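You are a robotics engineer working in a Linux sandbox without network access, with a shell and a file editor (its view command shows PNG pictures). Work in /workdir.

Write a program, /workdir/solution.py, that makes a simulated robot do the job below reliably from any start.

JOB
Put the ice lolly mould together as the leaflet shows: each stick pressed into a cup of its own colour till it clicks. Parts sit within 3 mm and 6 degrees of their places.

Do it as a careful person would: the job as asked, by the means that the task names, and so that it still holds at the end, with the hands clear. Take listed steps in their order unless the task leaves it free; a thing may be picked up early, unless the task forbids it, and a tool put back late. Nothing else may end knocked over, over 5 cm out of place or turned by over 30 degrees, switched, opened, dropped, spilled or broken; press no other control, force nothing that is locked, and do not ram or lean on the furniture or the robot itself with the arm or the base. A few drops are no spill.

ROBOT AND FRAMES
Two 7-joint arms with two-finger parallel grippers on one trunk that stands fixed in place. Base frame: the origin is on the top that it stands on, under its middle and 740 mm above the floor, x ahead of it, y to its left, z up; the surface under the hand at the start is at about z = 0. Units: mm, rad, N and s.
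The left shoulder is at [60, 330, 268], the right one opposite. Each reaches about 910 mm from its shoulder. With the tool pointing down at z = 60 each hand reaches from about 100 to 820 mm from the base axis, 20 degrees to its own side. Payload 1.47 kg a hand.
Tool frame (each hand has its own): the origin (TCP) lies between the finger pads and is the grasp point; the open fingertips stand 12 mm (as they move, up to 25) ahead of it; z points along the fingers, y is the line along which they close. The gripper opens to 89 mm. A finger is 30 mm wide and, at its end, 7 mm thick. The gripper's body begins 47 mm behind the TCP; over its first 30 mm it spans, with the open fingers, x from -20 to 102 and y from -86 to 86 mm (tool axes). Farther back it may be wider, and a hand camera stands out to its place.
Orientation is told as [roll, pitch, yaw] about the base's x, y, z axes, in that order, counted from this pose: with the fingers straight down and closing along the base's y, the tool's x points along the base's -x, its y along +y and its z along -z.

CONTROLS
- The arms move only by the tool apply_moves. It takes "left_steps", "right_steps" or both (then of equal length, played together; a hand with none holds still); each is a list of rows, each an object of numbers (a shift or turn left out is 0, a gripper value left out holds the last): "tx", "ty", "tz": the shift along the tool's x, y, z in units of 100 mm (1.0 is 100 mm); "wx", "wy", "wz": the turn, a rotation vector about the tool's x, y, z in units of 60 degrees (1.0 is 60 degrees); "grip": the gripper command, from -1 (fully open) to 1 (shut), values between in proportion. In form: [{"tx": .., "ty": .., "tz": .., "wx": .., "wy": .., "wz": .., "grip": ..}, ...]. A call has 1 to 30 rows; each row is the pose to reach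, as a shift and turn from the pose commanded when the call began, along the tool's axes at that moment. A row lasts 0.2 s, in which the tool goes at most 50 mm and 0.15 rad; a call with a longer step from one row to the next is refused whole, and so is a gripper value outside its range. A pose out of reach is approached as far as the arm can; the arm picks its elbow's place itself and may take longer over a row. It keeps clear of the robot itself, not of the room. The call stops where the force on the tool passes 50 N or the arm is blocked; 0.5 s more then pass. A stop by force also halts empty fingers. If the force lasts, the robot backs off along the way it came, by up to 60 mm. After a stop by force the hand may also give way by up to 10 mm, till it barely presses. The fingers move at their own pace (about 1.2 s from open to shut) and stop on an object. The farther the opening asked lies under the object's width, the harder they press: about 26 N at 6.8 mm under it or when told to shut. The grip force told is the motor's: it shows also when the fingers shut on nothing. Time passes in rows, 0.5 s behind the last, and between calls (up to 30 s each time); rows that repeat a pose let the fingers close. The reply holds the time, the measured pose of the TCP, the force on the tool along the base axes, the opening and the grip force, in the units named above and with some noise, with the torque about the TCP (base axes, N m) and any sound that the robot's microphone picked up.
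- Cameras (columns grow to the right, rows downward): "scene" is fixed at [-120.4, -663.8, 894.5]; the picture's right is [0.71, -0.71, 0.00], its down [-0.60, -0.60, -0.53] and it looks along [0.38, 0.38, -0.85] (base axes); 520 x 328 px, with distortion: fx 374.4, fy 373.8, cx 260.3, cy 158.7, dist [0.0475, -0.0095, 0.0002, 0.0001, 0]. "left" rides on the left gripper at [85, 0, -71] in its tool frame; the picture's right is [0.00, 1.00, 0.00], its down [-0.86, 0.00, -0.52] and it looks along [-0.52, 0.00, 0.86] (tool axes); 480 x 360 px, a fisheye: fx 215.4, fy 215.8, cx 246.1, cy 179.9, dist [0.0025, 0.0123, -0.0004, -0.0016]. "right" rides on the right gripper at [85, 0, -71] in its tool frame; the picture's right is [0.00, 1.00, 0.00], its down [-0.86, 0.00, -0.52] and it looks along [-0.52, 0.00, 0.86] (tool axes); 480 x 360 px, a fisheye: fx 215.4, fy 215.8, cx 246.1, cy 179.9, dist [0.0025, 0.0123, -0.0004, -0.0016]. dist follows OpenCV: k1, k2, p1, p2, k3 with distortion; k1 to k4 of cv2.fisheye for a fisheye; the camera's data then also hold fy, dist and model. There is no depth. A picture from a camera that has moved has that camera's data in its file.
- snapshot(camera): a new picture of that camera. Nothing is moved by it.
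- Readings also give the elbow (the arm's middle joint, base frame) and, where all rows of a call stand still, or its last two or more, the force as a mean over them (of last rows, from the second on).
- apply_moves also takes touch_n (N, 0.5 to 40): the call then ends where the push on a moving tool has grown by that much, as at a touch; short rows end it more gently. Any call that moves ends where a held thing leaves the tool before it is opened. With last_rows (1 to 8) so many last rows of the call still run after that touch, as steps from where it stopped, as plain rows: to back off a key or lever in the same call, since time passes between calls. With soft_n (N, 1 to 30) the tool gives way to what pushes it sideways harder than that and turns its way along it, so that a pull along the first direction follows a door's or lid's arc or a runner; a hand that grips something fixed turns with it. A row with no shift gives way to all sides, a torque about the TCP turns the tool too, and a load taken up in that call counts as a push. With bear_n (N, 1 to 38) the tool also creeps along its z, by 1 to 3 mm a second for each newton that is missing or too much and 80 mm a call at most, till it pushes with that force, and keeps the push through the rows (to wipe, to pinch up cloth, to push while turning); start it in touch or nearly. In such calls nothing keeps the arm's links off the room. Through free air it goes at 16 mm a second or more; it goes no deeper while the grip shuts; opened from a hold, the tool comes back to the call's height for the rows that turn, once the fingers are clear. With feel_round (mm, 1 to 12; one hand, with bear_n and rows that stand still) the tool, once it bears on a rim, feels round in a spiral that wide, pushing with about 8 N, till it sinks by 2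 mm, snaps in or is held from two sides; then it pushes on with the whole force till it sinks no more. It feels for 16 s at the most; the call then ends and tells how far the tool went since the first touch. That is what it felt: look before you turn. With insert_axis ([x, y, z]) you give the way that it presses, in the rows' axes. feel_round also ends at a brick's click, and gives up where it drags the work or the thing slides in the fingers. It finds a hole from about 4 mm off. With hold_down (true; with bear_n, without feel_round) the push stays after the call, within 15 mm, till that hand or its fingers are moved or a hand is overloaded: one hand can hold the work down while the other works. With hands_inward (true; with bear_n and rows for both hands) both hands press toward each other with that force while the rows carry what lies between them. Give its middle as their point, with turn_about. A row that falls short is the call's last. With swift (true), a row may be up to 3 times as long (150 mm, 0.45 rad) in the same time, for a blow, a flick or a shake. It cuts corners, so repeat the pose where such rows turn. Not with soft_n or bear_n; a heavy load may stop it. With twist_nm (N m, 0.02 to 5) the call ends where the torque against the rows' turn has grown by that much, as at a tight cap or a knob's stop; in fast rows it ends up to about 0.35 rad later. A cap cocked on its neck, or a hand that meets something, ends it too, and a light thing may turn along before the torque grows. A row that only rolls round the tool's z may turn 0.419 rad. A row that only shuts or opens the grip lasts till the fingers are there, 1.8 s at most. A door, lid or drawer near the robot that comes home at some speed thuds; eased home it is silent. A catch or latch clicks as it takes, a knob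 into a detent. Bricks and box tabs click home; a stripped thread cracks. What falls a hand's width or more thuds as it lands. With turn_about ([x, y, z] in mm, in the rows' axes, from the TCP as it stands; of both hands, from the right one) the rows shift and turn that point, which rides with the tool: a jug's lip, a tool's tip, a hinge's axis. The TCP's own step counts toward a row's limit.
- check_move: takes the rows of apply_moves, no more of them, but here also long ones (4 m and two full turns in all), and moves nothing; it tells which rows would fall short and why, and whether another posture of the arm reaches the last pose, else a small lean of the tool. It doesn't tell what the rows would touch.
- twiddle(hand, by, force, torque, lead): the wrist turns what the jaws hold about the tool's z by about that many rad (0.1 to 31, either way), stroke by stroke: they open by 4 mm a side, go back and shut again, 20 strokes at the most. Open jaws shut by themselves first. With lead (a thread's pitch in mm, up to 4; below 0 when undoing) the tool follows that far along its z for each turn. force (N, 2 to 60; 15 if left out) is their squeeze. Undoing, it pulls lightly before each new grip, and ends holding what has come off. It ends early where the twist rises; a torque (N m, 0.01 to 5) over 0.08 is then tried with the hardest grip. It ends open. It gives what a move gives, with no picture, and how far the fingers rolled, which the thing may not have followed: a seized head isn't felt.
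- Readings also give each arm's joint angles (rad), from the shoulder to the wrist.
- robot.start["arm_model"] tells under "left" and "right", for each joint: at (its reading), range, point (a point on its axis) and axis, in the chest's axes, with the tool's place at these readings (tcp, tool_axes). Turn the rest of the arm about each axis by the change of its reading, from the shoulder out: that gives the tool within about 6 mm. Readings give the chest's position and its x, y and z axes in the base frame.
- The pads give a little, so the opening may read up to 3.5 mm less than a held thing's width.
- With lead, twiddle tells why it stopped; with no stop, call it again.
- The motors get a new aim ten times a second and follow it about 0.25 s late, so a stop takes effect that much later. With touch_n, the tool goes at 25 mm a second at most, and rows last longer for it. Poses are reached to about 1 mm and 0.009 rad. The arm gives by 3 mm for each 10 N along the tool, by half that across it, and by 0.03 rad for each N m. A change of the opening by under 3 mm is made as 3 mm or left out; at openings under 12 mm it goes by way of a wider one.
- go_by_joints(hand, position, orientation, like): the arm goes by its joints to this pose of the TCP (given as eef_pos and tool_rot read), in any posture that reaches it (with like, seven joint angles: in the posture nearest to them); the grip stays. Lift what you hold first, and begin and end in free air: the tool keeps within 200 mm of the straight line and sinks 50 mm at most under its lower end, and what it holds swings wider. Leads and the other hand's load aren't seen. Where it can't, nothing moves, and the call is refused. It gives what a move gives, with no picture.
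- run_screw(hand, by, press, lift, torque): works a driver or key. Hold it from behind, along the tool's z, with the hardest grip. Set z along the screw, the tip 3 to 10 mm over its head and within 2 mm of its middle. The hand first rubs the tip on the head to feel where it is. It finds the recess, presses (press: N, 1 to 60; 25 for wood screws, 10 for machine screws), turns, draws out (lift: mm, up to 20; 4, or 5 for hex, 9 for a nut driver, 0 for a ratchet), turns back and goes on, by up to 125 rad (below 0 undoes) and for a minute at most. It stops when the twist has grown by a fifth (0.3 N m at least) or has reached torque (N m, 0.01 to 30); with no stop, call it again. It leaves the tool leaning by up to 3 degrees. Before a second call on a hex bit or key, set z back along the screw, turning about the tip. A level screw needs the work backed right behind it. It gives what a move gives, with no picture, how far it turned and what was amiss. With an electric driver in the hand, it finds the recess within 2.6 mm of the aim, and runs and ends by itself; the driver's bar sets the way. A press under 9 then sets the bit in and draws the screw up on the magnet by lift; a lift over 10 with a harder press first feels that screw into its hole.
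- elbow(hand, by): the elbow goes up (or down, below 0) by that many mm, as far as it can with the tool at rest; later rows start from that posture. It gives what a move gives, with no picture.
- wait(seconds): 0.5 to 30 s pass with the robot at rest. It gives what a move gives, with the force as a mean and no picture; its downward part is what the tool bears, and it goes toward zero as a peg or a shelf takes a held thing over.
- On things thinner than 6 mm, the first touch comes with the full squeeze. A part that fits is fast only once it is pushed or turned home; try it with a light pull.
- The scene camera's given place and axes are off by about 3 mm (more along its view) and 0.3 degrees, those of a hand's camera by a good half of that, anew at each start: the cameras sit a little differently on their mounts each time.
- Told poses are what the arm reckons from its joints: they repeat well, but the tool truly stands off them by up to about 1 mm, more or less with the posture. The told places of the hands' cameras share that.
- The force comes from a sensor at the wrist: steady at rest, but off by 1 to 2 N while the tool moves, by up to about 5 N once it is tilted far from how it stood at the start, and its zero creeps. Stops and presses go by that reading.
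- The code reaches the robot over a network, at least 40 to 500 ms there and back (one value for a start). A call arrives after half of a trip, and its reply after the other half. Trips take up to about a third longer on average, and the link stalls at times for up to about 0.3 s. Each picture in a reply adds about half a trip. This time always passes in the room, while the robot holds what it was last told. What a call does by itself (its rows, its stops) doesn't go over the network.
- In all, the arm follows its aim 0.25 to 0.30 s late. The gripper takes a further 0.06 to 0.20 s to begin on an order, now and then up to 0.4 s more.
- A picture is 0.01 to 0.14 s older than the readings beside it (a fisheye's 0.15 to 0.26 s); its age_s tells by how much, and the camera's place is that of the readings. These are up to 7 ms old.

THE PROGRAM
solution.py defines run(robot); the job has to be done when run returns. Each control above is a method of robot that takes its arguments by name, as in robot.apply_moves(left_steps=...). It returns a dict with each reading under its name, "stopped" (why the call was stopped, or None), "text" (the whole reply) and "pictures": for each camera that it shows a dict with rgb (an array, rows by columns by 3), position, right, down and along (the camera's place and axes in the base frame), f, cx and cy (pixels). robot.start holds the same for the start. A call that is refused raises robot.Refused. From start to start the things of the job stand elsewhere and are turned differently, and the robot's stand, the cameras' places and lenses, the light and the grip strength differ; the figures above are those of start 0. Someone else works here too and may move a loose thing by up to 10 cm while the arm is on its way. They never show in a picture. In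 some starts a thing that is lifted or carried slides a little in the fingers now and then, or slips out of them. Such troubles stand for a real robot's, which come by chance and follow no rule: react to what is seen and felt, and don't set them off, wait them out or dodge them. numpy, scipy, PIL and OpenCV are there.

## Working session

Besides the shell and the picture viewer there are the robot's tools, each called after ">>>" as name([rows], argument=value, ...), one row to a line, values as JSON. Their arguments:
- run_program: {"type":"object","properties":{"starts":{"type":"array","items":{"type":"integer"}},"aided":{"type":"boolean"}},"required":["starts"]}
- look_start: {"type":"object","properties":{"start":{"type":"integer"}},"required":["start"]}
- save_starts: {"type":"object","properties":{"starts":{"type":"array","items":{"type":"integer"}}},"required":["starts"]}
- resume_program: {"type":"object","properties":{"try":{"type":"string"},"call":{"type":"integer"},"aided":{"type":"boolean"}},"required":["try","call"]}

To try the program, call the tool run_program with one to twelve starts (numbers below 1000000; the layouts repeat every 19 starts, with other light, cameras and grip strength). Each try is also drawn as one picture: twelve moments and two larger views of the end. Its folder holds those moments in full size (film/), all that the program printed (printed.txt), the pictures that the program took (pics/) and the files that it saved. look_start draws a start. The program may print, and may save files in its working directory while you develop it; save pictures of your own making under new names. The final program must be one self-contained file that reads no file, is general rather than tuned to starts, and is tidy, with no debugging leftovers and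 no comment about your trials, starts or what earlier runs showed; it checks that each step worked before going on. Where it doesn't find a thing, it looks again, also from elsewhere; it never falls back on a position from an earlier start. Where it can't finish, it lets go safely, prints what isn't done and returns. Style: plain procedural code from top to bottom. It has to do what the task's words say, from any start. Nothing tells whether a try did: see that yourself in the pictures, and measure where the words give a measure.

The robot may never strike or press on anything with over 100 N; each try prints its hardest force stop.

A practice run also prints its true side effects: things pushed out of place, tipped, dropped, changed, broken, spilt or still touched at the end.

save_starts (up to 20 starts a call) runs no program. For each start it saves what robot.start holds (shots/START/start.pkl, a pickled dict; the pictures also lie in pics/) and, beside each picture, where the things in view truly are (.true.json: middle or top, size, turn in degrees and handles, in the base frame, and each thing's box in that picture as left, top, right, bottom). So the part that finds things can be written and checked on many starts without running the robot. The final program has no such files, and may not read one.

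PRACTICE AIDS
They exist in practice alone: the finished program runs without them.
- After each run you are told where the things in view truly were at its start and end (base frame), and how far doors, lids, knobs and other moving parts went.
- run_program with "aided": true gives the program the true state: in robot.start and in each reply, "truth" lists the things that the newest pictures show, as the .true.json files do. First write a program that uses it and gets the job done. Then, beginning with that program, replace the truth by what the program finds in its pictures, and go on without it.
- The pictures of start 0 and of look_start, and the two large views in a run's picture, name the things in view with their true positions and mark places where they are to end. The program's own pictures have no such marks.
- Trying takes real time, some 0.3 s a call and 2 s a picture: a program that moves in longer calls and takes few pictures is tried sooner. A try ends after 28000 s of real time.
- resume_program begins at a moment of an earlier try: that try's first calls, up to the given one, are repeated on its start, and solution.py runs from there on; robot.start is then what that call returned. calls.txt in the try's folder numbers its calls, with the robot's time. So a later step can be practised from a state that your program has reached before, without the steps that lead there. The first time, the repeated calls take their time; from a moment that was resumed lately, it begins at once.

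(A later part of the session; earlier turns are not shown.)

```bash
cd /workdir; cat src/d_job.py
```

```text
# ---------------------------------------------------------------- looking

def snap(job, hand):
    picture = job['robot'].snapshot(camera=hand)['pictures'][hand]
    return make_view(picture, tool(job, hand), gap(job, hand), job['mounts'][hand])


def look_from(job, hand, eye, target=None, yaw=None):
    """A view with the fingers down and the camera at a place, or None where the arm can't get there."""
    wish = tool(job, hand) if yaw is None else turn(Z, yaw) @ DOWN
    goals = np.array([shift(*eye) @ turn(Z, a) @ DOWN @ shift(-85, 0, 71) for a in np.radians(np.arange(0, 360, 15))])
    points, boxes = obstacles(job, np.array(eye)), gripper_boxes(0, FULL_GAP)
    costs = strain(job, hand, goals) + [(0.4 if yaw is None else 3) * angle_between(wish, goal) for goal in goals]
    costs += [np.inf if clearance(goal, boxes, points) < 25 else 0 for goal in goals]
    if target is not None:
        costs += 5 * ramp(goals[:, :3, 0] @ unit(target - eye), -0.03, 0.17)
    for i in np.argsort(costs)[:3]:
        if np.isfinite(costs[i]) and travel(job, hand, goals[i], opening=None if job['held'] else FULL_GAP):
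            return snap(job, hand)
    return None


def hand_for(point):
    return 'left' if point[1] > -40 else 'right'


def look_round(job, hand, eyes, target=None, yaw=None):
    park(job, other(hand))
    views = [look_from(job, hand, eye, target, yaw) for eye in eyes]
    return [view for view in views if view]


def area_round(point, reach):
    return (point[0] - reach, point[0] + reach), (point[1] - reach, point[1] + reach)


def follow_fixture(job, name, views, needed=0.3):
    """Keeps the rack's or the stand's pose up to date. Tells whether the views show it."""
    edges, old = RACK_EDGES if name == 'rack' else STAND_EDGES, job['fixtures'].get(name)
    if old is None:
        pose, support = find_fixture(edges, views, area_round(np.mean([view['eye'] for view in views], 0), 330))
    else:
        riders = [dict(part, pose=inverse(old) @ part['pose']) for part in seated(job) if name == 'rack']
        pose, support = fit_fixture(old, edges, views, (4, 3, 2, 2), riders)
        if support < 0.72:
            found, better = find_fixture(edges, views, area_round(old[:2, 3], 130), np.arctan2(old[1, 0], old[0, 0]), riders)
            if better > support + 0.1:
                pose, support = found, better
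    if support > needed:
        job['fixtures'][name] = pose
    return support > needed


def look_at_rack(job, hand, height):
    """Looks at the rack from over both its ends. Gives the views if they show it."""
    rack = job['fixtures']['rack']
    views = look_round(job, hand, [carry(rack, (side * 60, 0, height)) for side in (1, -1)], rack[:3, 3])
    return views if views and follow_fixture(job, 'rack', views) else []


def check_seats(job, views):
    """Strikes a hole's parts off the list of those done where the views show the hole without their colour."""
    gone = [hole for (_, hole), part in zip(job['done'], seated(job))
            if views and judge_part(part, best_views(views, middle(part), 3) or views, job['fixtures'])['score'] < -300]
    job['done'] = [(kind, hole) for kind, hole in job['done'] if hole not in gone]


def near_views(views, point, reach):
    return [view for view in views if apart(view['eye'], point) < reach]


def calibrate(job, hand):
    """Finds how a hand's camera sits from views of the rack with the hand turned different ways."""
    centre, views = job['fixtures']['rack'][:3, 3], []
    bearing = np.arctan2(*(centre - job['arms'][hand]['shoulder'])[1::-1]) / 2
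    for yaw in bearing + np.array([-1.4, 0, 1.4]):
        views += look_round(job, hand, [centre + (-45 * np.cos(yaw), -45 * np.sin(yaw), 250)], yaw=yaw)
    fits = [fit_fixture(job['fixtures']['rack'], RACK_EDGES, [view], (5, 3, 2))[1] for view in views]
    if len(views) < 2 or min(fits) < 0.3:
        return None
    mount, job['fixtures']['rack'] = fit_mount(job['fixtures']['rack'], views)
    job['mounts'][hand] = job['mounts'][hand] @ mount
    return mount


def survey(job):
    """Looks over the whole work area, from other places in each round, and lists what is there."""
    x, y, z = ((0, 0, 0), (70, 60, 20), (-30, -60, 60), (110, -20, 60))[job['surveys'] % 4]
    job['surveys'] += 1
    eyes = dict(left=((185, 130), (145, -10), (225, -150)), right=((205, -300), (225, -450), (145, -580)))
    views = {hand: look_round(job, hand, [(a + x, b + y, 330 + z) for a, b in eyes[hand]], yaw=0.0) for hand in HANDS}
    every = views['left'] + views['right']
    if not every:
        return
    if 'leaflet' not in job['fixtures']:
        pose, plan, score = read_leaflet(every)
        if score > 0.3:
            job['fixtures']['leaflet'], job['printed'] = pose, plan
    job['clutter'] = find_clutter(every, WORK_AREA)
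    if not follow_fixture(job, 'rack', every):
        return
    for hand in ('right', 'left'):
        mount = None if hand in job['calibrated'] else calibrate(job, hand)
        if mount is not None:
            job['calibrated'].add(hand)
            views[hand] = [remount(view, mount) for view in views[hand]]
    every = views['left'] + views['right']
    follow_fixture(job, 'stand', views['right'] or every)
    if job['plan'] is None and job['printed']:
        rack = job['fixtures']['rack']
        job['fixtures']['rack'] = rack if rack[0, 1] > 0 else rack @ turn(Z, np.pi)
        job['plan'] = job['printed']
    check_seats(job, every)
    job['loose'] = []
    for area in (WORK_AREA, WHOLE_TOP)[:job['surveys']]:
        if len(job['loose'] + job['done']) < 2 * len(HOLES):
            found, job['unsure'] = find_parts(every, job['fixtures'], seated(job) + job['loose'], area)
            job['loose'] += found
    sort_out(job)


def seat_error(job, part, hole):
    """How far a part is from a seat: sideways, upward, and in angle."""
    off = inverse(seat_pose(job, part['kind'], hole)) @ part['pose']
    angle = min(angle_between(off, flip) for flip in (np.eye(4), turn(Z, np.pi)))
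    return np.linalg.norm(carry(off, 55 * Z)[:2]), off[2, 3], angle


def sort_out(job):
    """Counts a loose cup that sits in a hole of its colour as done, and leaves a stick in a cup of its colour to be pressed home."""
    for hole, colour in enumerate(job['plan'] or ()):
        for part in job['loose']:
            aside, up, angle = seat_error(job, part, hole)
            if part['colour'] != colour or (('cup', hole) in job['done']) == (part['kind'] == 'cup'):
                continue
            if part['kind'] == 'cup' and aside < 4 and abs(up) < 6 and angle < 0.14:
                job['done'].append(('cup', hole))
            elif part['kind'] == 'cup' or aside > 7 or up > 25 or angle > 0.3:
                continue
            job['loose'] = [one for one in job['loose'] if one is not part]


def renew(job, views, point):
    """Renews all that is known round a point. Tells whether the views make plain what is there."""
    for name in ('rack', 'stand'):
        if name in job['fixtures'] and near_views(views, job['fixtures'][name][:3, 3], 170):
            follow_fixture(job, name, views)
    kept = []
    for part in job['loose']:
        distance = apart(middle(part), point)
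        if distance > 150:
            kept.append(part)
        elif distance > 30:
            again = judge_part(fit_part(part, views, job['fixtures'], (3, 2), (3,) * 6), views, job['fixtures'])
            if again['score'] > -150:
                kept.append(part if again['support'] < part['support'] else again)
    found, unsure = find_parts(views, job['fixtures'], seated(job) + kept, area_round(point, 140))
    job['loose'] = kept + found
    job['unsure'] = [(colour, spot) for colour, spot in job['unsure'] if apart(spot, point) > 50]
    sort_out(job)
    return any(apart(middle(part), point) < 35 for part in found) or all(apart(spot, point) > 35 for _, spot in unsure)


def look_closely(job, hand, point):
    """Looks at a spot from two sides, and from others if that leaves it unclear. Gives the last views."""
    along = job['fixtures']['stand'][:3, 0] if 'stand' in job['fixtures'] else Y
    along = along if along @ (tool(job, hand)[:3, 3] - point) > 0 else -along
    toward = unit((job['arms'][hand]['shoulder'] - point) * (1, 1, 0))
    for angle, reach in ((0, 60), (1.6, 55), (0.8, 90)):
        aside = carry(turn(Z, angle), reach * along)
        views = look_round(job, hand, [np.r_[point[:2], 250] + side * aside for side in (1, -1)], point)
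        if len(views) < 2:
            views += look_round(job, hand, [np.r_[point[:2], 290] + side * 70 * toward for side in (1, -1)], point)
        if not views or renew(job, views, point):
            break
    return views


def see_held(job, views, fresh=False):
    """Measures how the part sits in the fingers. But for a fresh grasp, it is first expected to have slid down at most."""
    held = job['held']
    now, grasp = tool(job, held['hand']), held['grasp']
    views = without(views, [part for part in job['loose'] + seated(job) if part['colour'] == held['part']['colour']])
    known, pinch = now @ inverse(grasp['pose']), now @ shift(z=15)
    closing, level = np.abs(grasp['pose'][:3, 1]), 1 - known[2, :3] ** 2
    firm = np.r_[0.2 + (5 if fresh else 10) * level + 5 * closing, np.full(3, 10 if fresh else 30)] / len(views)
    slid = [shift(z=-slide) @ known for slide in (0, 7, 14)]
    swung = [pinch @ turn(axis, angle) @ inverse(pinch) @ known for axis in (X, Y, Z) for angle in (-0.45, -0.2, 0.2, 0.45)]
    fits = []
    for poses, stiffness, bonus in ((slid, firm, 1.3), (swung, np.r_[0.3 + 3 * closing, 0.1, 0.1, 0.1], 1.6)):
        if not fits or (fresh and fits[0]['support'] < 0.55):
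            fits += [judge_part(fit_part(dict(held['part'], pose=pose), views, {}, (6, 4, 3, 2), stiffness), views, {}) for pose in poses]
            fits = [max(fits, key=lambda fit: fit['edges'] * fit['support'] * (bonus if fit is fits[0] else 1))]
    if fits[0]['support'] > 0.45 and fits[0]['edges'] > 10:
        held['grasp'] = dict(grasp, pose=inverse(fits[0]['pose']) @ now)


# ---------------------------------------------------------------- choosing

def seat_costs(job, kind, hole):
    """For each hand and each grasp, the cost of seating a part so."""
    return {hand: ways_to_seat(job, hand, job['grasps'][kind], kind, hole)[0].min(1) for hand in HANDS}


def ways_on(job, kind, grasp, taker_costs):
    """The cheapest grasps with which the other hand can take a part over, each with its cost."""
    grasps = job['grasps'][kind]
    costs = taker_costs + [one['cost'] for one in grasps]
    order = np.argsort(costs)[:min(40, np.isfinite(costs).sum())]
    room = fit_together(grasp, [grasps[i] for i in order])
    ways = [(costs[i] + crowding(space - 1), grasps[i]) for i, space in zip(order, room) if space > 2]
    return sorted(ways, key=lambda way: way[0])


def ways_to_pick(job, part, seats, tweaks):
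    """Ways to pick a part up that lead on to its seat, each with its cost."""
    free = free_grasps(job, part, tweaks)[:90]
    ways = []
    for hand in HANDS if free else ():
        costs = [way['cost'] for way in free] + strain(job, hand, np.array([part['pose'] @ way['aim'] for way in free]))
        for rank, i in enumerate(np.argsort(costs)[:np.isfinite(costs).sum()]):
            onward = seats[hand][free[i]['index']]
            if onward > 6 and rank < 14:
                passes = ways_on(job, part['kind'], free[i]['grasp'], seats[other(hand)])
                onward = min(onward, 6 + passes[0][0] if passes else np.inf, 14 + seats[hand].min())
            if np.isfinite(onward):
                ways.append(dict(free[i], cost=costs[i] + onward, hand=hand))
    return ways


def best_way(job, parts, seats):
    """The cheapest way to pick one of some parts up, or None. Finer variants are searched while all ways are awkward."""
    ways = []
    for tweaks in TWEAKS:
        if all(way['cost'] > 20 for way in ways):
            ways += [way for part in parts for way in ways_to_pick(job, part, seats, tweaks)]
    return min(ways, key=lambda way: way['cost'], default=None)


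def ways_to_meet(job, takers):
    """Poses in the air at which the held part can change hands, cheapest first."""
    giver, grasp = job['held']['hand'], job['held']['grasp']
    across = -Y if giver == 'left' else Y
    things = [middle(part) for part in job['loose']] + [job['fixtures']['rack'][:3, 3]]
    ways = []
    for cost, taken in takers:
        a, b = grasp['pose'], taken['pose']
        down, side = unit(a[:3, 2] + b[:3, 2]), unit(a[:3, 2] - b[:3, 2])
        level = np.eye(4)
        level[:3, :3] = np.array([-Z, across, np.cross(-Z, across)]).T @ np.array([down, side, np.cross(down, side)])
        level = level @ shift(*(a[:3, 3] + b[:3, 3]) / -2)
        for place in ((220, 20, 235), (300, 60, 235), (240, -80, 235)):
            beneath = 2 * ramp(min(apart(thing, place) for thing in things), 160, 40)
            for yaw in (-0.6, 0, 0.6):
                for roll in (-0.35, 0, 0.35):
                    ways.append(dict(cost=cost + beneath + 0.3 * abs(yaw) + abs(roll), grasp=taken,
                                     pose=shift(*place) @ turn(Z, yaw) @ turn(X, roll) @ level))
    giving = strain(job, giver, np.array([way['pose'] @ grasp['pose'] for way in ways]))
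    taking = strain(job, other(giver), np.array([way['pose'] @ way['grasp']['pose'] for way in ways]))
    ways = [dict(way, cost=way['cost'] + extra) for way, extra in zip(ways, giving + taking) if np.isfinite(extra)]
    ways.sort(key=lambda way: way['cost'])
    return [way for way in ways[:12] if min(room_for(one, way['pose'], 30, obstacles(job, way['pose'][:3, 3]))
                                            for one in (grasp, way['grasp'])) > 20]


# ---------------------------------------------------------------- handling

def close_on(job, hand, goal, grasp, spare):
    """Feels its way to a grasp and shuts the fingers. Backs out and tells so if that fails."""
    back = goal @ shift(z=-70)
    move(job, hand, [goal @ shift(z=-45)])
    move(job, hand, [goal], step=5, touch_n=5)
    short = (inverse(tool(job, hand)) @ goal)[2, 3]
    if job['reply']['stopped'] and short < 5:
        move(job, hand, [tool(job, hand) @ shift(z=-0.7)])
    if short < 5:
        set_gap(job, hand, 0)
        if grasp['width'] - 7.5 < gap(job, hand) < grasp['width'] + 5:
            return True
        set_gap(job, hand, grasp['width'] + spare)
    move(job, hand, [back], step=20)
    return False


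def pick_up(job, way, views):
    """Takes a loose part and lifts it. Gives what came of it."""
    hand, part, grasp = way['hand'], way['part'], way['grasp']
    park(job, other(hand))
    goal = part['pose'] @ way['aim']
    if not travel(job, hand, goal @ shift(z=-75), [goal, shift(z=90) @ goal], grasp['width'] + way['spare']):
        job['shunned'][hand].append((goal, 30))
        return 'out of reach'
    if abs(gap(job, hand) - grasp['width'] - way['spare']) > 3.5:
        set_gap(job, hand, grasp['width'] + way['spare'])
    view = snap(job, hand)
    seen = fit_part(part, views + [view, view], job['fixtures'], (5, 4, 3, 2))
    if judge_part(seen, [view], job['fixtures'])['support'] < 0.3:
        job['shunned'][hand].append((goal, 1))
        return 'moved'
    if not close_on(job, hand, seen['pose'] @ way['aim'], grasp, way['spare']):
        job['shunned'][hand].append((goal, 2))
        return 'missed'
    job['loose'] = [one for one in job['loose'] if one is not part]
    start = tool(job, hand)
    job['held'] = dict(hand=hand, part=part, grasp=grasp)
    move(job, hand, [shift(z=55) @ start], step=12)
    move(job, hand, [raised(tool(job, hand), start[2, 3] + 90)], step=30)
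    see_held(job, [snap(job, hand)], fresh=True)
    return 'held'


def hand_over(job, takers):
    """Passes the held part to the other hand in the air. Tells whether that worked."""
    held = job['held']
    giver, taker = held['hand'], other(held['hand'])
    for way in ways_to_meet(job, takers)[:4]:
        grasp = way['grasp']
        park(job, taker)
        given, goal = way['pose'] @ held['grasp']['pose'], way['pose'] @ grasp['pose']
        if not travel(job, giver, given, [given @ shift(z=-90)]):
            job['shunned'][giver].append((given, 3))
            continue
        if not travel(job, taker, goal @ shift(z=-150), [goal], grasp['width'] + 22):
            job['shunned'][taker].append((goal, 3))
            continue
        move(job, taker, [goal @ shift(z=-60)], opening=grasp['width'] + 22)
        see_held(job, [snap(job, giver), snap(job, taker)], fresh=True)
        goal = tool(job, giver) @ inverse(held['grasp']['pose']) @ grasp['pose']
        room = fit_together(held['grasp'], [grasp])[0]
        if room < 0 or not in_reach(job, taker, [goal @ shift(z=-45), goal]) or not close_on(job, taker, goal, grasp, 22):
            move(job, taker, [tool(job, taker) @ shift(z=-90)])
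            return False
        pose = tool(job, giver) @ inverse(held['grasp']['pose'])
        set_gap(job, giver, held['grasp']['width'] + 12)
        job['held'] = dict(held, hand=taker, grasp=dict(grasp, pose=inverse(pose) @ tool(job, taker)))
        move(job, giver, [tool(job, giver) @ shift(z=-90)], step=20)
        see_held(job, [snap(job, giver), snap(job, taker)], fresh=True)
        park(job, giver)
        return True
    park(job, taker)
    return False


def let_go(job):
    hand, grasp = job['held']['hand'], job['held']['grasp']
    job['held'] = None
    set_gap(job, hand, grasp['width'] + 13)
    move(job, hand, [shift(z=45) @ tool(job, hand)], step=15)
    move(job, hand, [shift(z=35) @ tool(job, hand)], opening=FULL_GAP)


def height_over(job, hand, goal):
    return tool(job, hand)[2, 3] - goal[2, 3]


def lower_cup(job, seat):
    """Lowers the held cup into its hole and lets go. Leans it a little to each side if its foot rests on the rim."""
    hand, band = job['held']['hand'], shift(z=65)
    for lean in ((0, 0, 0), (0.07, 0, 0), (-0.07, 0, 0), (0, 0.08, 0), (0, -0.08, 0)):
        goal = seat @ band @ turn(lean) @ inverse(band) @ job['held']['grasp']['pose']
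        move(job, hand, [shift(z=66) @ goal])
        if move(job, hand, [shift(z=11) @ goal], step=5, touch_n=6):
            move(job, hand, [shift(z=-5) @ goal], step=3, touch_n=4)
        if height_over(job, hand, goal) < 12:
            let_go(job)
            return 'seated'
        move(job, hand, [raised(tool(job, hand), goal[2, 3] + 66)], step=15)
    return 'stuck'


def push(job, hand):
    """Pushes down on what the hand touches till it clicks, harder if need be, and eases off again."""
    for force in (24, 36):
        if not job['clicked']:
            down = -Z @ tool(job, hand)[:3, :3]
            act(job, 'apply_moves', **{hand + '_steps': [{}] * 6}, bear_n=force, insert_axis=down.tolist())
    move(job, hand, [shift(z=0.3 * max(0.0, job['reply'][hand + '_ft_force'][2])) @ tool(job, hand)])


def press_stick(job, seat):
    """Presses the held stick into its cup and lets go. Tries a little to each side if its plug rests on the rim."""
    hand, grasp = job['held']['hand'], job['held']['grasp']
    goal = seat @ grasp['pose']
    move(job, hand, [shift(z=62) @ goal])
    move(job, hand, [shift(z=28) @ goal], step=5, touch_n=6)
    if height_over(job, hand, goal) > 38:
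        move(job, hand, [raised(tool(job, hand), goal[2, 3] + 62)], step=15)
        return 'stuck'
    job['clicked'] = False
    for offset in ((0, 0), (3, 0), (-3, 0), (0, 2.5), (0, -2.5)):
        aim = seat @ shift(*offset) @ grasp['pose']
        if any(offset):
            move(job, hand, [shift(z=8) @ tool(job, hand), shift(z=15) @ aim], step=4)
        move(job, hand, [shift(z=-5) @ aim], step=3, touch_n=18)
        push(job, hand)
        if job['clicked'] or height_over(job, hand, goal) < 1:
            break
    let_go(job)
    return 'seated' if job['clicked'] else 'left in the cup'


def press_home(job, hole):
    """Feels with shut fingers for a stick that stands in a cup, and presses it down. Tells whether one is home there."""
    top = seat_pose(job, 'stick', hole) @ shift(z=HEIGHT['stick'] + tip_reach(0))
    goals = np.array([top @ turn(Z, yaw) @ DOWN for yaw in np.radians(np.arange(0, 360, 30))])
    points, boxes = obstacles(job, top[:3, 3]), gripper_boxes(0, 0)
    room = [crowding(clearance(shift(z=-4) @ goal, boxes, points)) for goal in goals]
    ways = sorted((cost, hand, i) for hand in HANDS for i, cost in enumerate(strain(job, hand, goals) + room) if np.isfinite(cost))
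    for _, hand, i in ways[:4]:
        park(job, other(hand))
        if travel(job, hand, shift(z=45) @ goals[i], [goals[i]], opening=0):
            set_gap(job, hand, 0)
            job['clicked'] = False
            move(job, hand, [shift(z=-5) @ goals[i]], step=3, touch_n=4)
            felt = job['reply']['stopped'] and height_over(job, hand, goals[i]) > -3
            if felt:
                push(job, hand)
            home = felt and (job['clicked'] or abs(height_over(job, hand, goals[i])) < 2.5)
            move(job, hand, [shift(z=45) @ tool(job, hand)], step=15)
            return home
    return False


def seat_held(job, hole, flip):
    """Carries the held part over its seat, measures both and puts it in. Gives what came of it."""
    held = job['held']
    hand, kind = held['hand'], held['part']['kind']
    hover = shift(z=70 if kind == 'cup' else 62)
    park(job, other(hand))
    goal = seat_pose(job, kind, hole) @ flip @ held['grasp']['pose']
    if np.linalg.norm((hover @ goal - tool(job, hand))[:3, 3]) > 15 or angle_between(goal, tool(job, hand)) > 0.2:
        if not travel(job, hand, hover @ goal, [goal]):
            job['shunned'][hand].append((goal, 30))
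            return 'out of reach'
    view = snap(job, hand)
    part = dict(held['part'], pose=tool(job, hand) @ inverse(held['grasp']['pose']))
    if not follow_fixture(job, 'rack', without([view], [part]), 0.42):
        return 'moved' if look_at_rack(job, hand, 350) else 'rack lost'
    see_held(job, [view])
    seat = seat_pose(job, kind, hole) @ flip
    goal = seat @ held['grasp']['pose']
    if np.linalg.norm((hover @ goal - tool(job, hand))[:3, 3]) > 15 or angle_between(goal, tool(job, hand)) > 0.2:
        return 'moved'
    return lower_cup(job, seat) if kind == 'cup' else press_stick(job, seat)


def put_down(job):
    """Lays the held part on a free spot of the table, or where it is if no such spot is in reach."""
    hand, part, grasp = (job['held'][key] for key in ('hand', 'part', 'grasp'))
    body = carry(inverse(grasp['pose']), SKIN[part['kind']])
    park(job, other(hand))
    spots = np.array([(x, y, 0.0) for x in range(160, 381, 40) for y in range(-640, 241, 40)])
    room = [apart(obstacles(job, spot), spot).min(initial=130) for spot in spots]
    costs = np.abs(np.linalg.norm(spots - job['arms'][hand]['shoulder'], axis=1) - 450) / 10 - room
    height = max(body[:, 2].max() - 2, tip_reach(0))
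    for goal in [shift(x, y, height) @ turn(Z, yaw) @ DOWN for x, y, _ in spots[np.argsort(costs)[:6]] for yaw in (0, 1.5, -1.5)]:
        if travel(job, hand, shift(z=70) @ goal, [goal]):
            break
    move(job, hand, [shift(z=height - tool(job, hand)[2, 3]) @ tool(job, hand)], step=5, touch_n=4)
    let_go(job)


def deliver(job, hole):
    """Brings the held part to its seat, by way of the other hand if need be. Gives what came of it."""
    kind, outcomes = job['held']['part']['kind'], []
    while len(outcomes) < 9 and outcomes.count('stuck') < 2 and 'rack lost' not in outcomes:
        hand, grasp = job['held']['hand'], job['held']['grasp']
        costs, flips = ways_to_seat(job, hand, [grasp], kind, hole)
        cost, takers = costs.min(), []
        if cost > 8:
            seats = seat_costs(job, kind, hole)
            takers = ways_on(job, kind, grasp, seats[other(hand)])
            if 8 + seats[hand].min() < min([cost - 6] + [way[0] for way in takers]):
                leans = np.array([abs(one['pose'][2, 2]) for one in job['grasps'][kind]])
                takers = [(8 + seats[hand].min() + extra, one) for extra, one
                          in ways_on(job, kind, grasp, np.where(leans < 0.3, leans, np.inf)) if ways_on(job, kind, one, seats[hand])]
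        if takers and takers[0][0] + 6 < min(cost, 30):
            outcomes.append(hand_over(job, takers[:4]))
        else:
            outcomes.append(seat_held(job, hole, flips[costs.argmin()]) if cost < 30 else 'stuck')
        if not job['held']:
            return outcomes[-1]
    put_down(job)
    return 'put down'


def candidates(job, kind, colour):
    return [part for part in job['loose'] if part['kind'] == kind and part['colour'] == colour]


def on_rack(job, parts):
    return [part for part in parts if is_over(job['fixtures'], 'rack', middle(part))]


def fill(job, kind, hole):
    """Fetches a part for a hole and seats it. Gives what came of it."""
    colour = job['plan'][hole]
    wanted = job['plan'].count(colour) - sum(part['kind'] == kind and part['colour'] == colour for part in seated(job))
    if kind == 'stick' and len(candidates(job, kind, colour)) < wanted and press_home(job, hole):
        return 'seated'
    for spot in [spot for one, spot in job['unsure'] if one == colour][:3]:
        if len(candidates(job, kind, colour)) < wanted:
            look_closely(job, hand_for(spot), spot)
    if (kind, hole) in job['done']:
        return 'seated'
    parts = on_rack(job, candidates(job, kind, colour)) or candidates(job, kind, colour)
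    if not parts:
        return 'not found'
    seats = seat_costs(dict(job, loose=[one for one in job['loose'] if all(one is not part for part in parts)]), kind, hole)
    way = best_way(job, parts, seats)
    spot = middle(way['part'] if way else parts[0])
    views = look_closely(job, way['hand'] if way else hand_for(spot), spot)
    parts = [part for part in candidates(job, kind, colour) if apart(middle(part), spot) < 60]
    if not parts or (kind, hole) in job['done']:
        return 'moved'
    for _ in range(5):
        way = best_way(job, parts, seats)
        outcome = pick_up(job, way, views) if way else 'blocked'
        if outcome != 'out of reach':
            break
    return deliver(job, hole) if outcome == 'held' else outcome


def new_job(robot):
    """All that the program knows, as it stands before the first look."""
    chest = np.array(robot.start['chest position'])
    arms = {hand: dict(model, chest=chest, shoulder=chest + model['point'][0]) for hand, model in robot.start['arm_model'].items()}
    columns = [(*arm['shoulder'][:2], 70, 340) for arm in arms.values()] + [(*chest[:2], 60, 200)]
    trunk = np.array([(x + radius * np.cos(a), y + radius * np.sin(a), z) for x, y, radius, top in columns
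                      for a in np.arange(0, 6.28, 0.1) for z in range(0, top, 7)])
    return dict(robot=robot, reply=robot.start, arms=arms, trunk=trunk, clutter=np.zeros((0, 3)),
                mounts={hand: np.eye(4) for hand in HANDS}, calibrated=set(), shunned={hand: [] for hand in HANDS},
                fixtures={}, printed=None, plan=None, loose=[], unsure=[], done=[], held=None, clicked=False, least_room=1, surveys=0,
                grasps={kind: list_grasps(kind) for kind in PIECES})


def run(robot):
    job = new_job(robot)
    while job['plan'] is None and job['surveys'] < 4:
        survey(job)
    if job['plan'] is None:
        print('Nothing is done: the rack or the leaflet was not found.')
        return
    tasks = [(kind, hole) for kind in PIECES for hole in range(len(HOLES))]
    setbacks = dict.fromkeys(tasks, 0)
    while True:
        ready = [(kind, hole) for kind, hole in tasks if (kind, hole) not in job['done'] and setbacks[kind, hole] < 8
                 and (kind == 'cup' or ('cup', hole) in job['done'])]
        if not ready:
            break
        task = min(ready, key=lambda one: (not on_rack(job, candidates(job, one[0], job['plan'][one[1]])),
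                                           tasks.index(one) // 3, setbacks[one]))
        job['least_room'] = np.clip(2 - setbacks[task], -3, 1)
        try:
            outcome = fill(job, *task)
        except Dropped:
            outcome = 'dropped'
        setbacks[task] += 1
        if outcome == 'seated' and task not in job['done']:
            job['done'].append(task)
        if outcome in ('not found', 'dropped', 'put down'):
            survey(job)
        if len(job['done']) == len(tasks):
            check_seats(job, look_at_rack(job, 'right', 300))
    for hand in HANDS:
        park(job, hand)
    for kind, hole in tasks:
        if (kind, hole) not in job['done']:
            print(f"Not done: the {COLOURS[job['plan'][hole]]} {kind} for hole {hole + 1}.")
    if len(job['done']) == len(tasks):
        print('The mould is put together.')
```

```bash
cd /workdir; cat src/a_head.py src/c_motion.py
```

```text
"""Puts the ice lolly mould together: cups into the rack as the leaflet shows, then the sticks into the cups.

Lengths are in mm and angles in rad. A pose is a 4 x 4 matrix in the base frame.
"""
import cv2
import numpy as np
from scipy.spatial.transform import Rotation

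COLOURS = ('orange', 'green', 'purple')
HANDS = ('left', 'right')
X, Y, Z = np.eye(3)
FULL_GAP = 88.9
WORK_AREA = ((20, 600), (-760, 400))
WHOLE_TOP = ((-100, 700), (-760, 620))
GLARE = 0.45  # the mark of a pixel that glare has left only a tint of its colour


class Dropped(Exception):
    """The part that was held has left the fingers."""


# ---------------------------------------------------------------- poses

def unit(v):
    return v / np.maximum(np.linalg.norm(v, axis=-1, keepdims=True), 1e-9)


def shift(x=0.0, y=0.0, z=0.0):
    pose = np.eye(4)
    pose[:3, 3] = x, y, z
    return pose


def turn(axis, angle=1.0):
    pose = np.eye(4)
    pose[:3, :3] = Rotation.from_rotvec(np.asarray(axis, float) * angle).as_matrix()
    return pose


def carry(pose, points):
    return np.asarray(points, float) @ pose[:3, :3].T + pose[:3, 3]


def inverse(pose):
    return np.linalg.inv(pose)


def angle_between(a, b):
    return float(np.arccos(np.clip((np.sum(a[:3, :3] * b[:3, :3]) - 1) / 2, -1, 1)))


def apart(a, b):
    """The level distance between points."""
    return np.linalg.norm((a - b)[..., :2], axis=-1)


def ramp(value, low, high):
    return np.clip((value - low) / (high - low), 0, 1)


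DOWN = turn(Y, np.pi)


# ---------------------------------------------------------------- shapes

def piece(radius, *levels):
    """Corners of a convex piece through rounded rectangles, each given as height, length and width."""
    corners = []
    for z, long, wide in levels:
        for quarter, (sx, sy) in enumerate(((1, 1), (-1, 1), (-1, -1), (1, -1))):
            for a in np.pi / 2 * (quarter + np.array([0, 0.5, 1])):
                corners.append((sx * (long / 2 - radius) + radius * np.cos(a),
                                sy * (wide / 2 - radius) + radius * np.sin(a), z))
    return np.array(corners + corners[-12:] * (3 - len(levels)))


def lattice(low, high, step):
    """Points on the faces of a box."""
    lines = [np.linspace(a, b, int(np.ceil((b - a) / step)) + 1) for a, b in zip(low, high)]
    points = np.stack(np.meshgrid(*lines), -1).reshape(-1, 3)
    return points[((points == low) | (points == high)).any(1)]


def rectangle(x, y, z, long, wide, corner, sign, step):
    """Points on the straight sides of a level rectangle, with the way out of the material at each."""
    rows = []
    for side in (1, -1):
        for t in np.linspace(corner - long / 2, long / 2 - corner, int(long / step) + 1):
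            rows.append((x + t, y + side * wide / 2, z, 0, side * sign, 0))
        for t in np.linspace(corner - wide / 2, wide / 2 - corner, int(wide / step) + 1):
            rows.append((x + side * long / 2, y + t, z, side * sign, 0, 0))
    return rows


# A part's origin is the middle of its lower end, x its long side, z up when it is in place.
PIECES = {
    'cup': np.array([piece(6, (0, 32, 16), (52, 42, 24)), piece(7, (52, 50, 32), (55, 50, 32)),
                     piece(6, (55, 42, 24), (75, 42, 24))]),
    'stick': np.array([piece(1, (0, 7, 2.5), (5, 11, 3), (44, 11, 3)), piece(5, (44, 32, 14), (50, 38, 20)),
                       piece(6, (50, 48, 30), (53, 48, 30)), piece(2.5, (53, 17, 8), (66, 24.5, 8), (85, 22, 6.5))]),
}
HEIGHT = {'cup': 75.0, 'stick': 85.0}
SEAT = {'cup': 8.0, 'stick': 33.0}
# The ways a part can rest: the axis it has fallen about, its tilt in degrees and the height of its middle.
RESTS = {
    'cup': ((X, 0, 42), (X, 82, 16), (Y, 81, 24)),
    'stick': ((X, 0, 54), (X, 111, 22), (X, 74, 16), (Y, 68, 25), (Y, 113, 31)),
}
HOLES = [(x, y) for y in (32, -32) for x in (-62, 0, 62)]
RACK_EDGES = np.array(rectangle(0, 0, 60, 200, 124, 4, 1, 5)
                      + [row for x, y in HOLES for row in rectangle(x, y, 60, 43, 25, 6, -1, 5)])
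STAND_EDGES = np.array([row for y in (40, -40) for row in rectangle(0, y, 56, 200, 22, 2, 1, 5)]
                       + [row for y in (40, -40) for x in (-72, 0, 72) for row in rectangle(x, y, 56, 12, 5.5, 1, -1, 4)]
                       + rectangle(0, 0, 8, 220, 150, 12, 1, 8))
BOXES = {
    'rack': [((-100, -62, 0), (100, 62, 60))],
    'stand': [((-100, 29, 0), (100, 51, 56)), ((-100, -51, 0), (100, -29, 56)), ((-110, -75, 0), (110, 75, 8))],
    'leaflet': [((-210, 0, -4), (210, 306, 0))],
}
FIXTURE_SKIN = {name: np.vstack([lattice(low, high, step) for low, high in BOXES[name]])
                for name, step in (('rack', 6), ('stand', 5), ('leaflet', 12))}


def tip_reach(gap):
    """How far the fingertips stand ahead of the TCP."""
    return 55 * np.cos(np.arcsin((35.465 - (FULL_GAP - gap) / 2) / 55)) - 30.04


def gripper_boxes(inner, outer):
    """The gripper's half on the tool's +y side as boxes, with the room that a finger sweeps between two openings."""
    tip = tip_reach(inner)
    boxes = [((-width, inner / 2, tip - far), (width, min(outer / 2 + thick, 86), tip - near))
             for width, near, far, thick in ((16, 0, 8, 7), (16, 8, 20, 10), (16, 20, 42, 13), (16, 42, 56, 25), (11, 56, 90, 52))]
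    return np.array(boxes + [((-24, -53, -90), (33, 53, -45)), ((-50, -50, -230), (50, 50, -90)),
                             ((33, -18, -125), (103, 18, -58))], float)


def skin(pieces):
    """Points on the sides of convex pieces."""
    rings = pieces.reshape(-1, 3, 12, 3)
    share = np.linspace(0, 1, 16)[:, None, None, None, None]
    rings = rings + share * (np.roll(rings, 1, 2) - rings)
    points = (rings[:, :, :2] + share[..., None] * (rings[:, :, 1:] - rings[:, :, :2])).reshape(-1, 3)
    return points[np.unique((points / (4, 3, 3)).round(), axis=0, return_index=True)[1]]


SKIN = {kind: np.vstack([skin(pieces), pieces.reshape(-1, 3)]) for kind, pieces in PIECES.items()}


def middle(part):
    return carry(part['pose'], Z * HEIGHT[part['kind']] / 2)


# ---------------------------------------------------------------- the arms

def forward(arm, joints):
    """Tool places and axes, and the joints' points and axes, for rows of joint angles."""
    axes, place = np.tile(np.eye(3), (len(joints), 1, 1)), np.tile(arm['chest'], (len(joints), 1))
    points, hinges = [], []
    for i in range(7):
        hinge, point = unit(np.array(arm['axis'][i])), np.array(arm['point'][i])
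        points.append(axes @ point + place)
        hinges.append(axes @ hinge)
        cross, angle = np.cross(np.eye(3), hinge), (joints[:, i] - arm['at'][i])[:, None, None]
        axes = axes @ (np.eye(3) + np.sin(angle) * cross + (1 - np.cos(angle)) * (cross @ cross))
        place = points[-1] - axes @ point
    return axes @ arm['tcp'] + place, axes @ np.array(arm['tool_axes']).T, np.stack(points, 1), np.stack(hinges, 1)


def postures(arm, goals):
    """Joint angles for each goal from several first guesses, and how awkward each is (infinite if it fails)."""
    guesses = [(0, 0, 0, 1.7, 0, 1.4, roll) for roll in (-2, 0, 2)]
    guesses += [(0, -0.2, 0, elbow, side * twist, bend, roll) for side in (1, -1) for roll in (-1.5, 1.5)
                for elbow, twist, bend in ((2.0, 1.2, 0.7), (2.8, 2.7, -0.5))]
    low, high = np.array(arm['range']).T
    joints = np.tile(np.array(guesses, float), (len(goals), 1))
    goals = np.repeat(goals, len(guesses), 0)
    outward = goals[:, :3, 3] - arm['shoulder']
    joints[:, 0] = arm['axis'][0][2] * np.arctan2(outward[:, 1], outward[:, 0])
    for step in range(45):
        places, axes, points, hinges = forward(arm, joints)
        turns = Rotation.from_matrix(goals[:, :3, :3] @ axes.transpose(0, 2, 1)).as_rotvec()
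        errors = np.c_[(goals[:, :3, 3] - places) / 300, turns][..., None]
        effect = np.concatenate([np.cross(hinges, places[:, None] - points) / 300, hinges], 2).transpose(0, 2, 1)
        ease = 0.25 * (np.exp((low - joints) / 0.2) - np.exp((joints - high) / 0.2))[..., None] * (step < 37)
        inner = effect @ effect.transpose(0, 2, 1) + 0.001 * np.eye(6)
        change = (ease + effect.transpose(0, 2, 1) @ np.linalg.solve(inner, errors - effect @ ease))[..., 0]
        joints = np.clip(joints + change / np.maximum(1, 2 * np.abs(change).max(1, keepdims=True)), low + 0.04, high - 0.04)
    costs = 3 * np.exp(-np.minimum(joints - low, high - joints) / 0.15).sum(1) + np.exp((0.75 - joints[:, 3]) / 0.15)
    costs += 1.5 * ramp(joints[:, 5], 0.6, 0) + 0.2 * joints[:, 2] ** 2 + 0.05 * joints[:, 4] ** 2
    sound = (np.abs(errors).max((1, 2)) < 0.004) & (points[:, 3, 2] > 380) & (points[:, 5, 2] > 170)
    return joints.reshape(-1, len(guesses), 7), np.where(sound, costs, np.inf).reshape(-1, len(guesses))


def strain(job, hand, goals):
    """How awkward each goal is for an arm at best, with what it has met there before."""
    costs = np.full(len(goals), np.inf)
    own, others = (job['arms'][one]['shoulder'] for one in (hand, other(hand)))
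    wrists, knuckles, cameras = (goals[:, :3] @ (x, 0, z, 1) for x, z in ((0, -150), (0, -246), (103, -90)))
    near = (np.linalg.norm(wrists - own, axis=1) < 790) & (apart(wrists, own) > 125) & (apart(wrists, others) > 185)
    if near.any():
        costs[near] = postures(job['arms'][hand], goals[near])[1].min(1)
    for pose, penalty in job['shunned'][hand]:
        alike = np.sum(goals[:, :3, :3] * pose[:3, :3], (1, 2)) > 1 + 2 * np.cos(0.35)
        costs += penalty * alike * (np.linalg.norm(goals[:, :3, 3] - pose[:3, 3], axis=1) < 25)
    if 'leaflet' in job['fixtures']:
        local, (low, high) = carry(inverse(job['fixtures']['leaflet']), knuckles), BOXES['leaflet'][0]
        costs += 12 * ramp(np.linalg.norm(local - local.clip(low, high), axis=1), 140, 110)
    costs += 2 * ramp(apart(wrists, own), 165, 125) + 9 * ramp(apart(wrists, others), 235, 185)
    return costs + 12 * ramp(apart(cameras, own), 110, 80) + 12 * ramp(apart(cameras, others), 165, 130)


def other(hand):
    return HANDS[1 - HANDS.index(hand)]


def tool(job, hand):
    pose = shift(*job['reply'][hand + '_eef_pos'])
    pose[:3, :3] = Rotation.from_euler('xyz', job['reply'][hand + '_tool_rot']).as_matrix()
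    return pose @ DOWN


def gap(job, hand):
    return job['reply'][hand + '_finger_gap']


def grip_value(opening):
    return float(np.clip(1 - 2 * opening / FULL_GAP, -1, 1))


def between(start, goal, step, angle, spin=0):
    """Poses from one to another in steps; spin adds whole turns about the vertical."""
    twist = Rotation.from_matrix(goal[:3, :3] @ start[:3, :3].T).as_rotvec()
    way = goal[:3, 3] - start[:3, 3]
    count = int(max(np.linalg.norm(way) / step, np.linalg.norm(twist + 2 * np.pi * spin * Z) / angle)) + 1
    poses = []
    for share in np.arange(1, count + 1) / count:
        pose = turn(Z, 2 * np.pi * spin * share) @ turn(twist, share) @ start
        pose[:3, 3] = start[:3, 3] + share * way
        poses.append(pose)
    return poses


def rows_for(start, poses):
    rows, last = [], np.zeros(3)
    for pose in poses:
        pose = inverse(start) @ pose
        twist = Rotation.from_matrix(pose[:3, :3]).as_rotvec()
        last = min((twist, twist - 2 * np.pi * unit(twist)), key=lambda vector: np.linalg.norm(vector - last))
        rows.append(dict(zip(('tx', 'ty', 'tz', 'wx', 'wy', 'wz'), np.r_[pose[:3, 3] / 100, last * 3 / np.pi].tolist())))
    return rows


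def in_reach(job, hand, waypoints):
    return 'every row is in reach' in job['robot'].check_move(**{hand + '_steps': rows_for(tool(job, hand), waypoints)})


def is_at(job, hand, goal):
    now = tool(job, hand)
    return np.linalg.norm(now[:3, 3] - goal[:3, 3]) < 6 and angle_between(now, goal) < 0.06


def act(job, control, **arguments):
    """Runs one of the robot's controls and notes the reply. Raises Dropped if the held part is gone after it."""
    job['reply'] = getattr(job['robot'], control)(**arguments)
    job['clicked'] |= 'snap' in str(job['reply'].get('heard'))
    stopped = job['reply']['stopped']
    if job['held'] and stopped and 'left the tool' in stopped:
        job['reply'] = dict(job['robot'].wait(seconds=1), stopped=stopped)
    if job['held'] and gap(job, job['held']['hand']) < 1:
        job['held'] = None
        raise Dropped


def move(job, hand, waypoints, step=45, opening=None, **options):
    """Moves through waypoints in straight lines and tells whether the hand got there."""
    start = tool(job, hand)
    poses = [pose for a, b in zip([start] + waypoints, waypoints) for pose in between(a, b, step, 0.14)]
    for first in range(0, len(poses), 21):
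        rows = rows_for(poses[first - 1] if first else start, poses[first:first + 21])
        if opening is not None:
            rows = [dict(row, grip=grip_value(opening)) for row in rows]
        act(job, 'apply_moves', **{hand + '_steps': rows}, **options)
        if job['reply']['stopped'] or not is_at(job, hand, poses[first + len(rows) - 1]):
            return False
    return True


def set_gap(job, hand, opening):
    act(job, 'apply_moves', **{hand + '_steps': [dict(grip=grip_value(opening))]})


def swing(job, hand, goal, like):
    """Goes to a goal by the joints, in a posture like the given one. Tells whether the hand got there."""
    try:
        act(job, 'go_by_joints', hand=hand, position=goal[:3, 3].tolist(), like=like.tolist(),
            orientation=Rotation.from_matrix((goal @ DOWN)[:3, :3]).as_euler('xyz').tolist())
    except job['robot'].Refused:
        return False
    return is_at(job, hand, goal)


def raised(pose, height):
    return shift(z=max(0.0, height - pose[2, 3])) @ pose


def from_shoulders(job, pose):
    """The level ways from the two shoulders to a pose."""
    return [(pose[:3, 3] - arm['shoulder']) * (1, 1, 0) for arm in job['arms'].values()]


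def outside(job, pose, radius):
    """A pose moved out till it is at least so far from the nearer shoulder."""
    way = min(from_shoulders(job, pose), key=np.linalg.norm)
    return shift(*unit(way) * max(0.0, radius - np.linalg.norm(way))) @ pose


def safe_height(job, hand, poses):
    """How high the TCP must be for the gripper and what it holds to pass over all things, turned as in any of the poses."""
    top = max([100] + [carry(part['pose'], PIECES[part['kind']])[..., 2].max() for part in job['loose'] + seated(job)])
    points = np.vstack([lattice(low, high, 200) * (1, side, 1) for low, high in gripper_boxes(0, FULL_GAP) for side in (1, -1)])
    lowest = [(points @ pose[2, :3]).min() - 45 for pose in poses]
    if job['held'] and job['held']['hand'] == hand:
        points = carry(inverse(job['held']['grasp']['pose']), SKIN[job['held']['part']['kind']])
        lowest += [(points @ pose[2, :3]).min() - 22 for pose in poses]
    return top - min(lowest)


def go_over(job, hand, goal, then=(), opening=None):
    """Goes up, over the things and down to a goal, in a posture from which the poses in 'then' can be reached too."""
    start, then = tool(job, hand), list(then)
    yaw = Rotation.from_matrix(goal[:3, :3] @ start[:3, :3].T).as_rotvec()[2]
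    room = min(230, *np.linalg.norm(from_shoulders(job, start) + from_shoulders(job, goal), axis=1))
    for spin, radius in ((0, room), (0, 290), (-np.sign(yaw), room), (-np.sign(yaw), 290)):
        height = safe_height(job, hand, between(start, goal, 88, 0.41, spin))
        up, over = raised(start, height), raised(goal, height)
        way = [start, up] + [outside(job, pose, radius) for pose in [up] + between(up, over, 88, 0.41, spin)] + [over, goal]
        way = [pose for last, pose in zip(way, way[1:]) if not np.allclose(last, pose, atol=0.001)] or [goal]
        if in_reach(job, hand, way + then):
            return move(job, hand, way, opening=opening)
    joints, costs = postures(job['arms'][hand], np.array(([goal] + then)[-1:]))
    likes = []
    for like in joints[0][np.argsort(costs[0])[:np.isfinite(costs).sum()]]:
        if all(np.abs(like - one).max() > 1 for one in likes):
            likes.append(like)
    for like in likes[:3]:
        up, over = (raised(pose, safe_height(job, hand, [pose])) for pose in (tool(job, hand), goal))
        move(job, hand, [up, outside(job, up, 290), raised(outside(job, up, 290), 280)], opening=opening)
        way = [outside(job, over, 290), over, goal]
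        if swing(job, hand, raised(way[0], 280), like) and in_reach(job, hand, way + then):
            return move(job, hand, way, opening=opening)
    return False


def park(job, hand):
    """Takes a hand out of the other's way, with its elbow up and back."""
    now = tool(job, hand)
    place = np.array([250, 470, 280] if hand == 'left' else [410, -640, 290])
    if np.linalg.norm(now[:3, 3] - place) < 30:
        return
    goals = np.array([shift(*place) @ turn(Z, yaw) @ DOWN for yaw in np.radians(np.arange(0, 360, 30))])
    joints, costs = postures(job['arms'][hand], goals)
    for i in np.argsort(costs.min(1) + [0.3 * angle_between(now, goal) for goal in goals])[:3]:
        if go_over(job, hand, goals[i]):
            like = joints[i, costs[i].argmin()]
            if np.abs(like - job['reply'][hand + '_joint angles'])[1:6].max() > 0.8:
                swing(job, hand, goals[i], like)
            return


def travel(job, hand, goal, then=(), opening=None):
    """Goes to a goal. A twisted shoulder that is in the way is set right by way of the parking place."""
    if go_over(job, hand, goal, then, opening):
        return True
    if abs(job['reply'][hand + '_joint angles'][2]) < 1:
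        return False
    park(job, hand)
    return go_over(job, hand, goal, then, opening)


# ---------------------------------------------------------------- room for the gripper

def obstacles(job, centre, leave_out=None):
    """Points on all that a gripper must not meet round a place: dense nearby and sparse farther off."""
    clouds = [carry(pose, FIXTURE_SKIN[name]) for name, pose in job['fixtures'].items()]
    clouds += [carry(part['pose'], SKIN[part['kind']]) for part in job['loose'] + seated(job) if part is not leave_out]
    clouds += [job['trunk'], job['clutter']]
    points = np.vstack(clouds)
    distance = apart(points, centre)
    return points[(distance < 75) | ((distance < 300) & (np.arange(len(points)) % 5 == 0))]


def point_room(pose, boxes, points):
    """The least distance of points from the gripper."""
    local = carry(inverse(pose), points).T
    local[1] = np.abs(local[1])
    local = local[:, (local[1] < 120) & (np.abs(local[0] - 25) < 110) & (local[2] < 60)]
    return np.maximum(boxes[:, 0, :, None] - local, local - boxes[:, 1, :, None]).max(1).min(initial=30.0)


def clearance(pose, boxes, points):
    """The least distance of points, and of the table, from the gripper."""
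    rise = np.array([pose[2, 0], -abs(pose[2, 1]), pose[2, 2]])
    return min(point_room(pose, boxes, points), pose[2, 3] + (boxes * rise).min(1).sum(1).min())


# The ways to hold a part: closing axis, the place pinched, its width, how far the fingertips pass it, and a cost.
HOLDS = {
    'cup': ((Y, (0, 0, 65), 24, (7, 4, 0), 0.0), (X, (0, 0, 65), 42, (7, 4, 0), 1.0),
            (X, (0, 0, 31), 41, (8, 5), 0.5), (Y, (0, 0, 31), 23, (10, 5), 0.5)),
    'stick': ((Y, (0, 0, 72), 8, (15, 10, 4), 0.0), (X, (0, 0, 72), 24.5, (10, 4), 2.0),
              (X, (0, 0, 21), 11, (9, 5), 0.7), (Y, (0, 0, 21), 3, (10, 5), 1.0),
              (X, (0, 0, 51.5), 48, (9, 4), 0.3), (Y, (0, 0, 51.5), 30, (12, 5), 0.3),
              (Z, (0, 7, 48.5), 9, (2,), 1.5), (Z, (0, -7, 48.5), 9, (2,), 1.5),
              (Z, (16, 0, 48.5), 9, (3,), 1.5), (Z, (-16, 0, 48.5), 9, (3,), 1.5)),
}


# Variants of a grasp, from plain to fine: a skew about the vertical, a tilt about the closing axis and a step aside.
TWEAKS = (
    [(0, 0, 0)],
    [(skew, 0, 0) for skew in (-0.45, -0.3, -0.15, 0.15, 0.3, 0.45)],
    [(skew, tilt, aside) for skew in (-0.2, 0, 0.2) for tilt, aside in ((0.13, 0), (0, 3), (0.13, 3))],
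)


def list_grasps(kind):
    """All grasps of a part, as poses of the tool in the part's frame, in which the fingers meet only the place meant."""
    grasps = []
    for closing, place, width, depths, cost in HOLDS[kind]:
        for angle in range(0, 360, 15):
            ahead = turn(closing, np.radians(angle))[:3, :3] @ (Y if closing is Z else Z)
            if closing is Z and ahead @ unit(np.array(place) * (1, 1, 0)) > -0.99:
                continue
            for depth in depths:
                for aside in (0, 6, -6):
                    pose = shift(*place)
                    pose[:3, :3] = np.array([np.cross(closing, ahead), closing, ahead]).T
                    pose = pose @ shift(aside, 0, depth - tip_reach(width))
                    for twin in (pose, pose @ turn(Z, np.pi)):
                        fingers = gripper_boxes(width + 1.5, width + 24)
                        if point_room(twin, fingers, SKIN[kind]) > 0.4:
                            grasps.append(dict(pose=twin, width=width,
                                               cost=cost + 0.4 * depths.index(depth) + 0.6 * (aside != 0)))
    return grasps


def room_for(grasp, part_pose, spare, points):
    """The gripper's clearance in a grasp when it opens by so much more than the part's width."""
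    boxes = gripper_boxes(grasp['width'], grasp['width'] + spare)
    boxes[:, 0, 1] = -90
    return clearance(part_pose @ grasp['pose'], boxes, points)


def crowding(room, least=1):
    return np.inf if room < least else 3 * np.exp(-room / 3)


def seat_pose(job, kind, hole):
    return job['fixtures']['rack'] @ shift(*HOLES[hole], SEAT[kind])


def seated(job):
    return [dict(kind=kind, colour=job['plan'][hole], pose=seat_pose(job, kind, hole)) for kind, hole in job['done']]


def free_grasps(job, part, tweaks):
    """The grasps for which there is room round a loose part. A skewed one turns the part as the fingers shut."""
    points = obstacles(job, middle(part), part)
    free = []
    for index, plain in enumerate(job['grasps'][part['kind']]):
        lean = np.arccos(np.clip(-part['pose'][2] @ plain['pose'][:, 2], -1, 1))
        for skew, tilt, aside in tweaks if lean < 0.85 else ():
            reach = tip_reach(plain['width'])
            grasp = dict(plain, pose=plain['pose'] @ shift(aside, 0, reach) @ turn(Y, tilt) @ shift(z=-reach))
            tip = shift(*carry(grasp['pose'], reach * Z))
            aim = dict(grasp, pose=tip @ turn(part['pose'][2, :3], skew) @ inverse(tip) @ grasp['pose'])
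            options = []
            for spare, extra in ((22, 0), (14, 0.5), (9, 1.5)):
                room = room_for(aim, part['pose'], spare, points)
                cost = crowding(room, job['least_room']) + extra
                if (skew or tilt or aside) and np.isfinite(cost):
                    fingers = gripper_boxes(grasp['width'] + spare, grasp['width'] + spare)
                    cost = max(cost, crowding(point_room(aim['pose'], fingers, SKIN[part['kind']])) + extra)
                options.append((cost, spare))
            cost, spare = min(options)
            cost += grasp['cost'] + 2 * lean + 5 * abs(skew) + 0.3 * aside
            if np.isfinite(cost):
                free.append(dict(cost=cost, index=index, grasp=grasp, aim=aim['pose'], spare=spare, part=part))
    return sorted(free, key=lambda way: way['cost'])


def ways_to_seat(job, hand, grasps, kind, hole):
    """For each grasp, the cost of seating the part so, and the half turn about its axis that goes with it."""
    seat = seat_pose(job, kind, hole)
    points = obstacles(job, seat[:3, 3])
    costs = np.full((len(grasps), 2), np.inf)
    flips = (np.eye(4), turn(Z, np.pi))
    for i, grasp in enumerate(grasps):
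        lean = np.arccos(np.clip(-grasp['pose'][2, 2], -1, 1))
        if lean < 0.7:
            costs[i] = [crowding(room_for(grasp, seat @ flip, 12, points)) + 3 * lean + 25 * max(0, lean - 0.2) for flip in flips]
    places = np.argwhere(np.isfinite(costs))
    if len(places):
        goals = np.array([seat @ flips[j] @ grasps[i]['pose'] for i, j in places])
        costs[np.isfinite(costs)] += np.maximum(strain(job, hand, goals), strain(job, hand, shift(z=130) @ goals))
    return costs, flips


def fit_together(giver, taker):
    """The clearance between two grippers that hold the same part."""
    points = np.vstack([lattice(low, high, 6 if i < 4 else 16)
                        for i, (low, high) in enumerate(gripper_boxes(giver['width'], giver['width'] + 12))])
    points = carry(giver['pose'], np.vstack([points, points * (1, -1, 1)]))
    return np.array([point_room(grasp['pose'], gripper_boxes(grasp['width'], grasp['width'] + 18), points) for grasp in taker])
```

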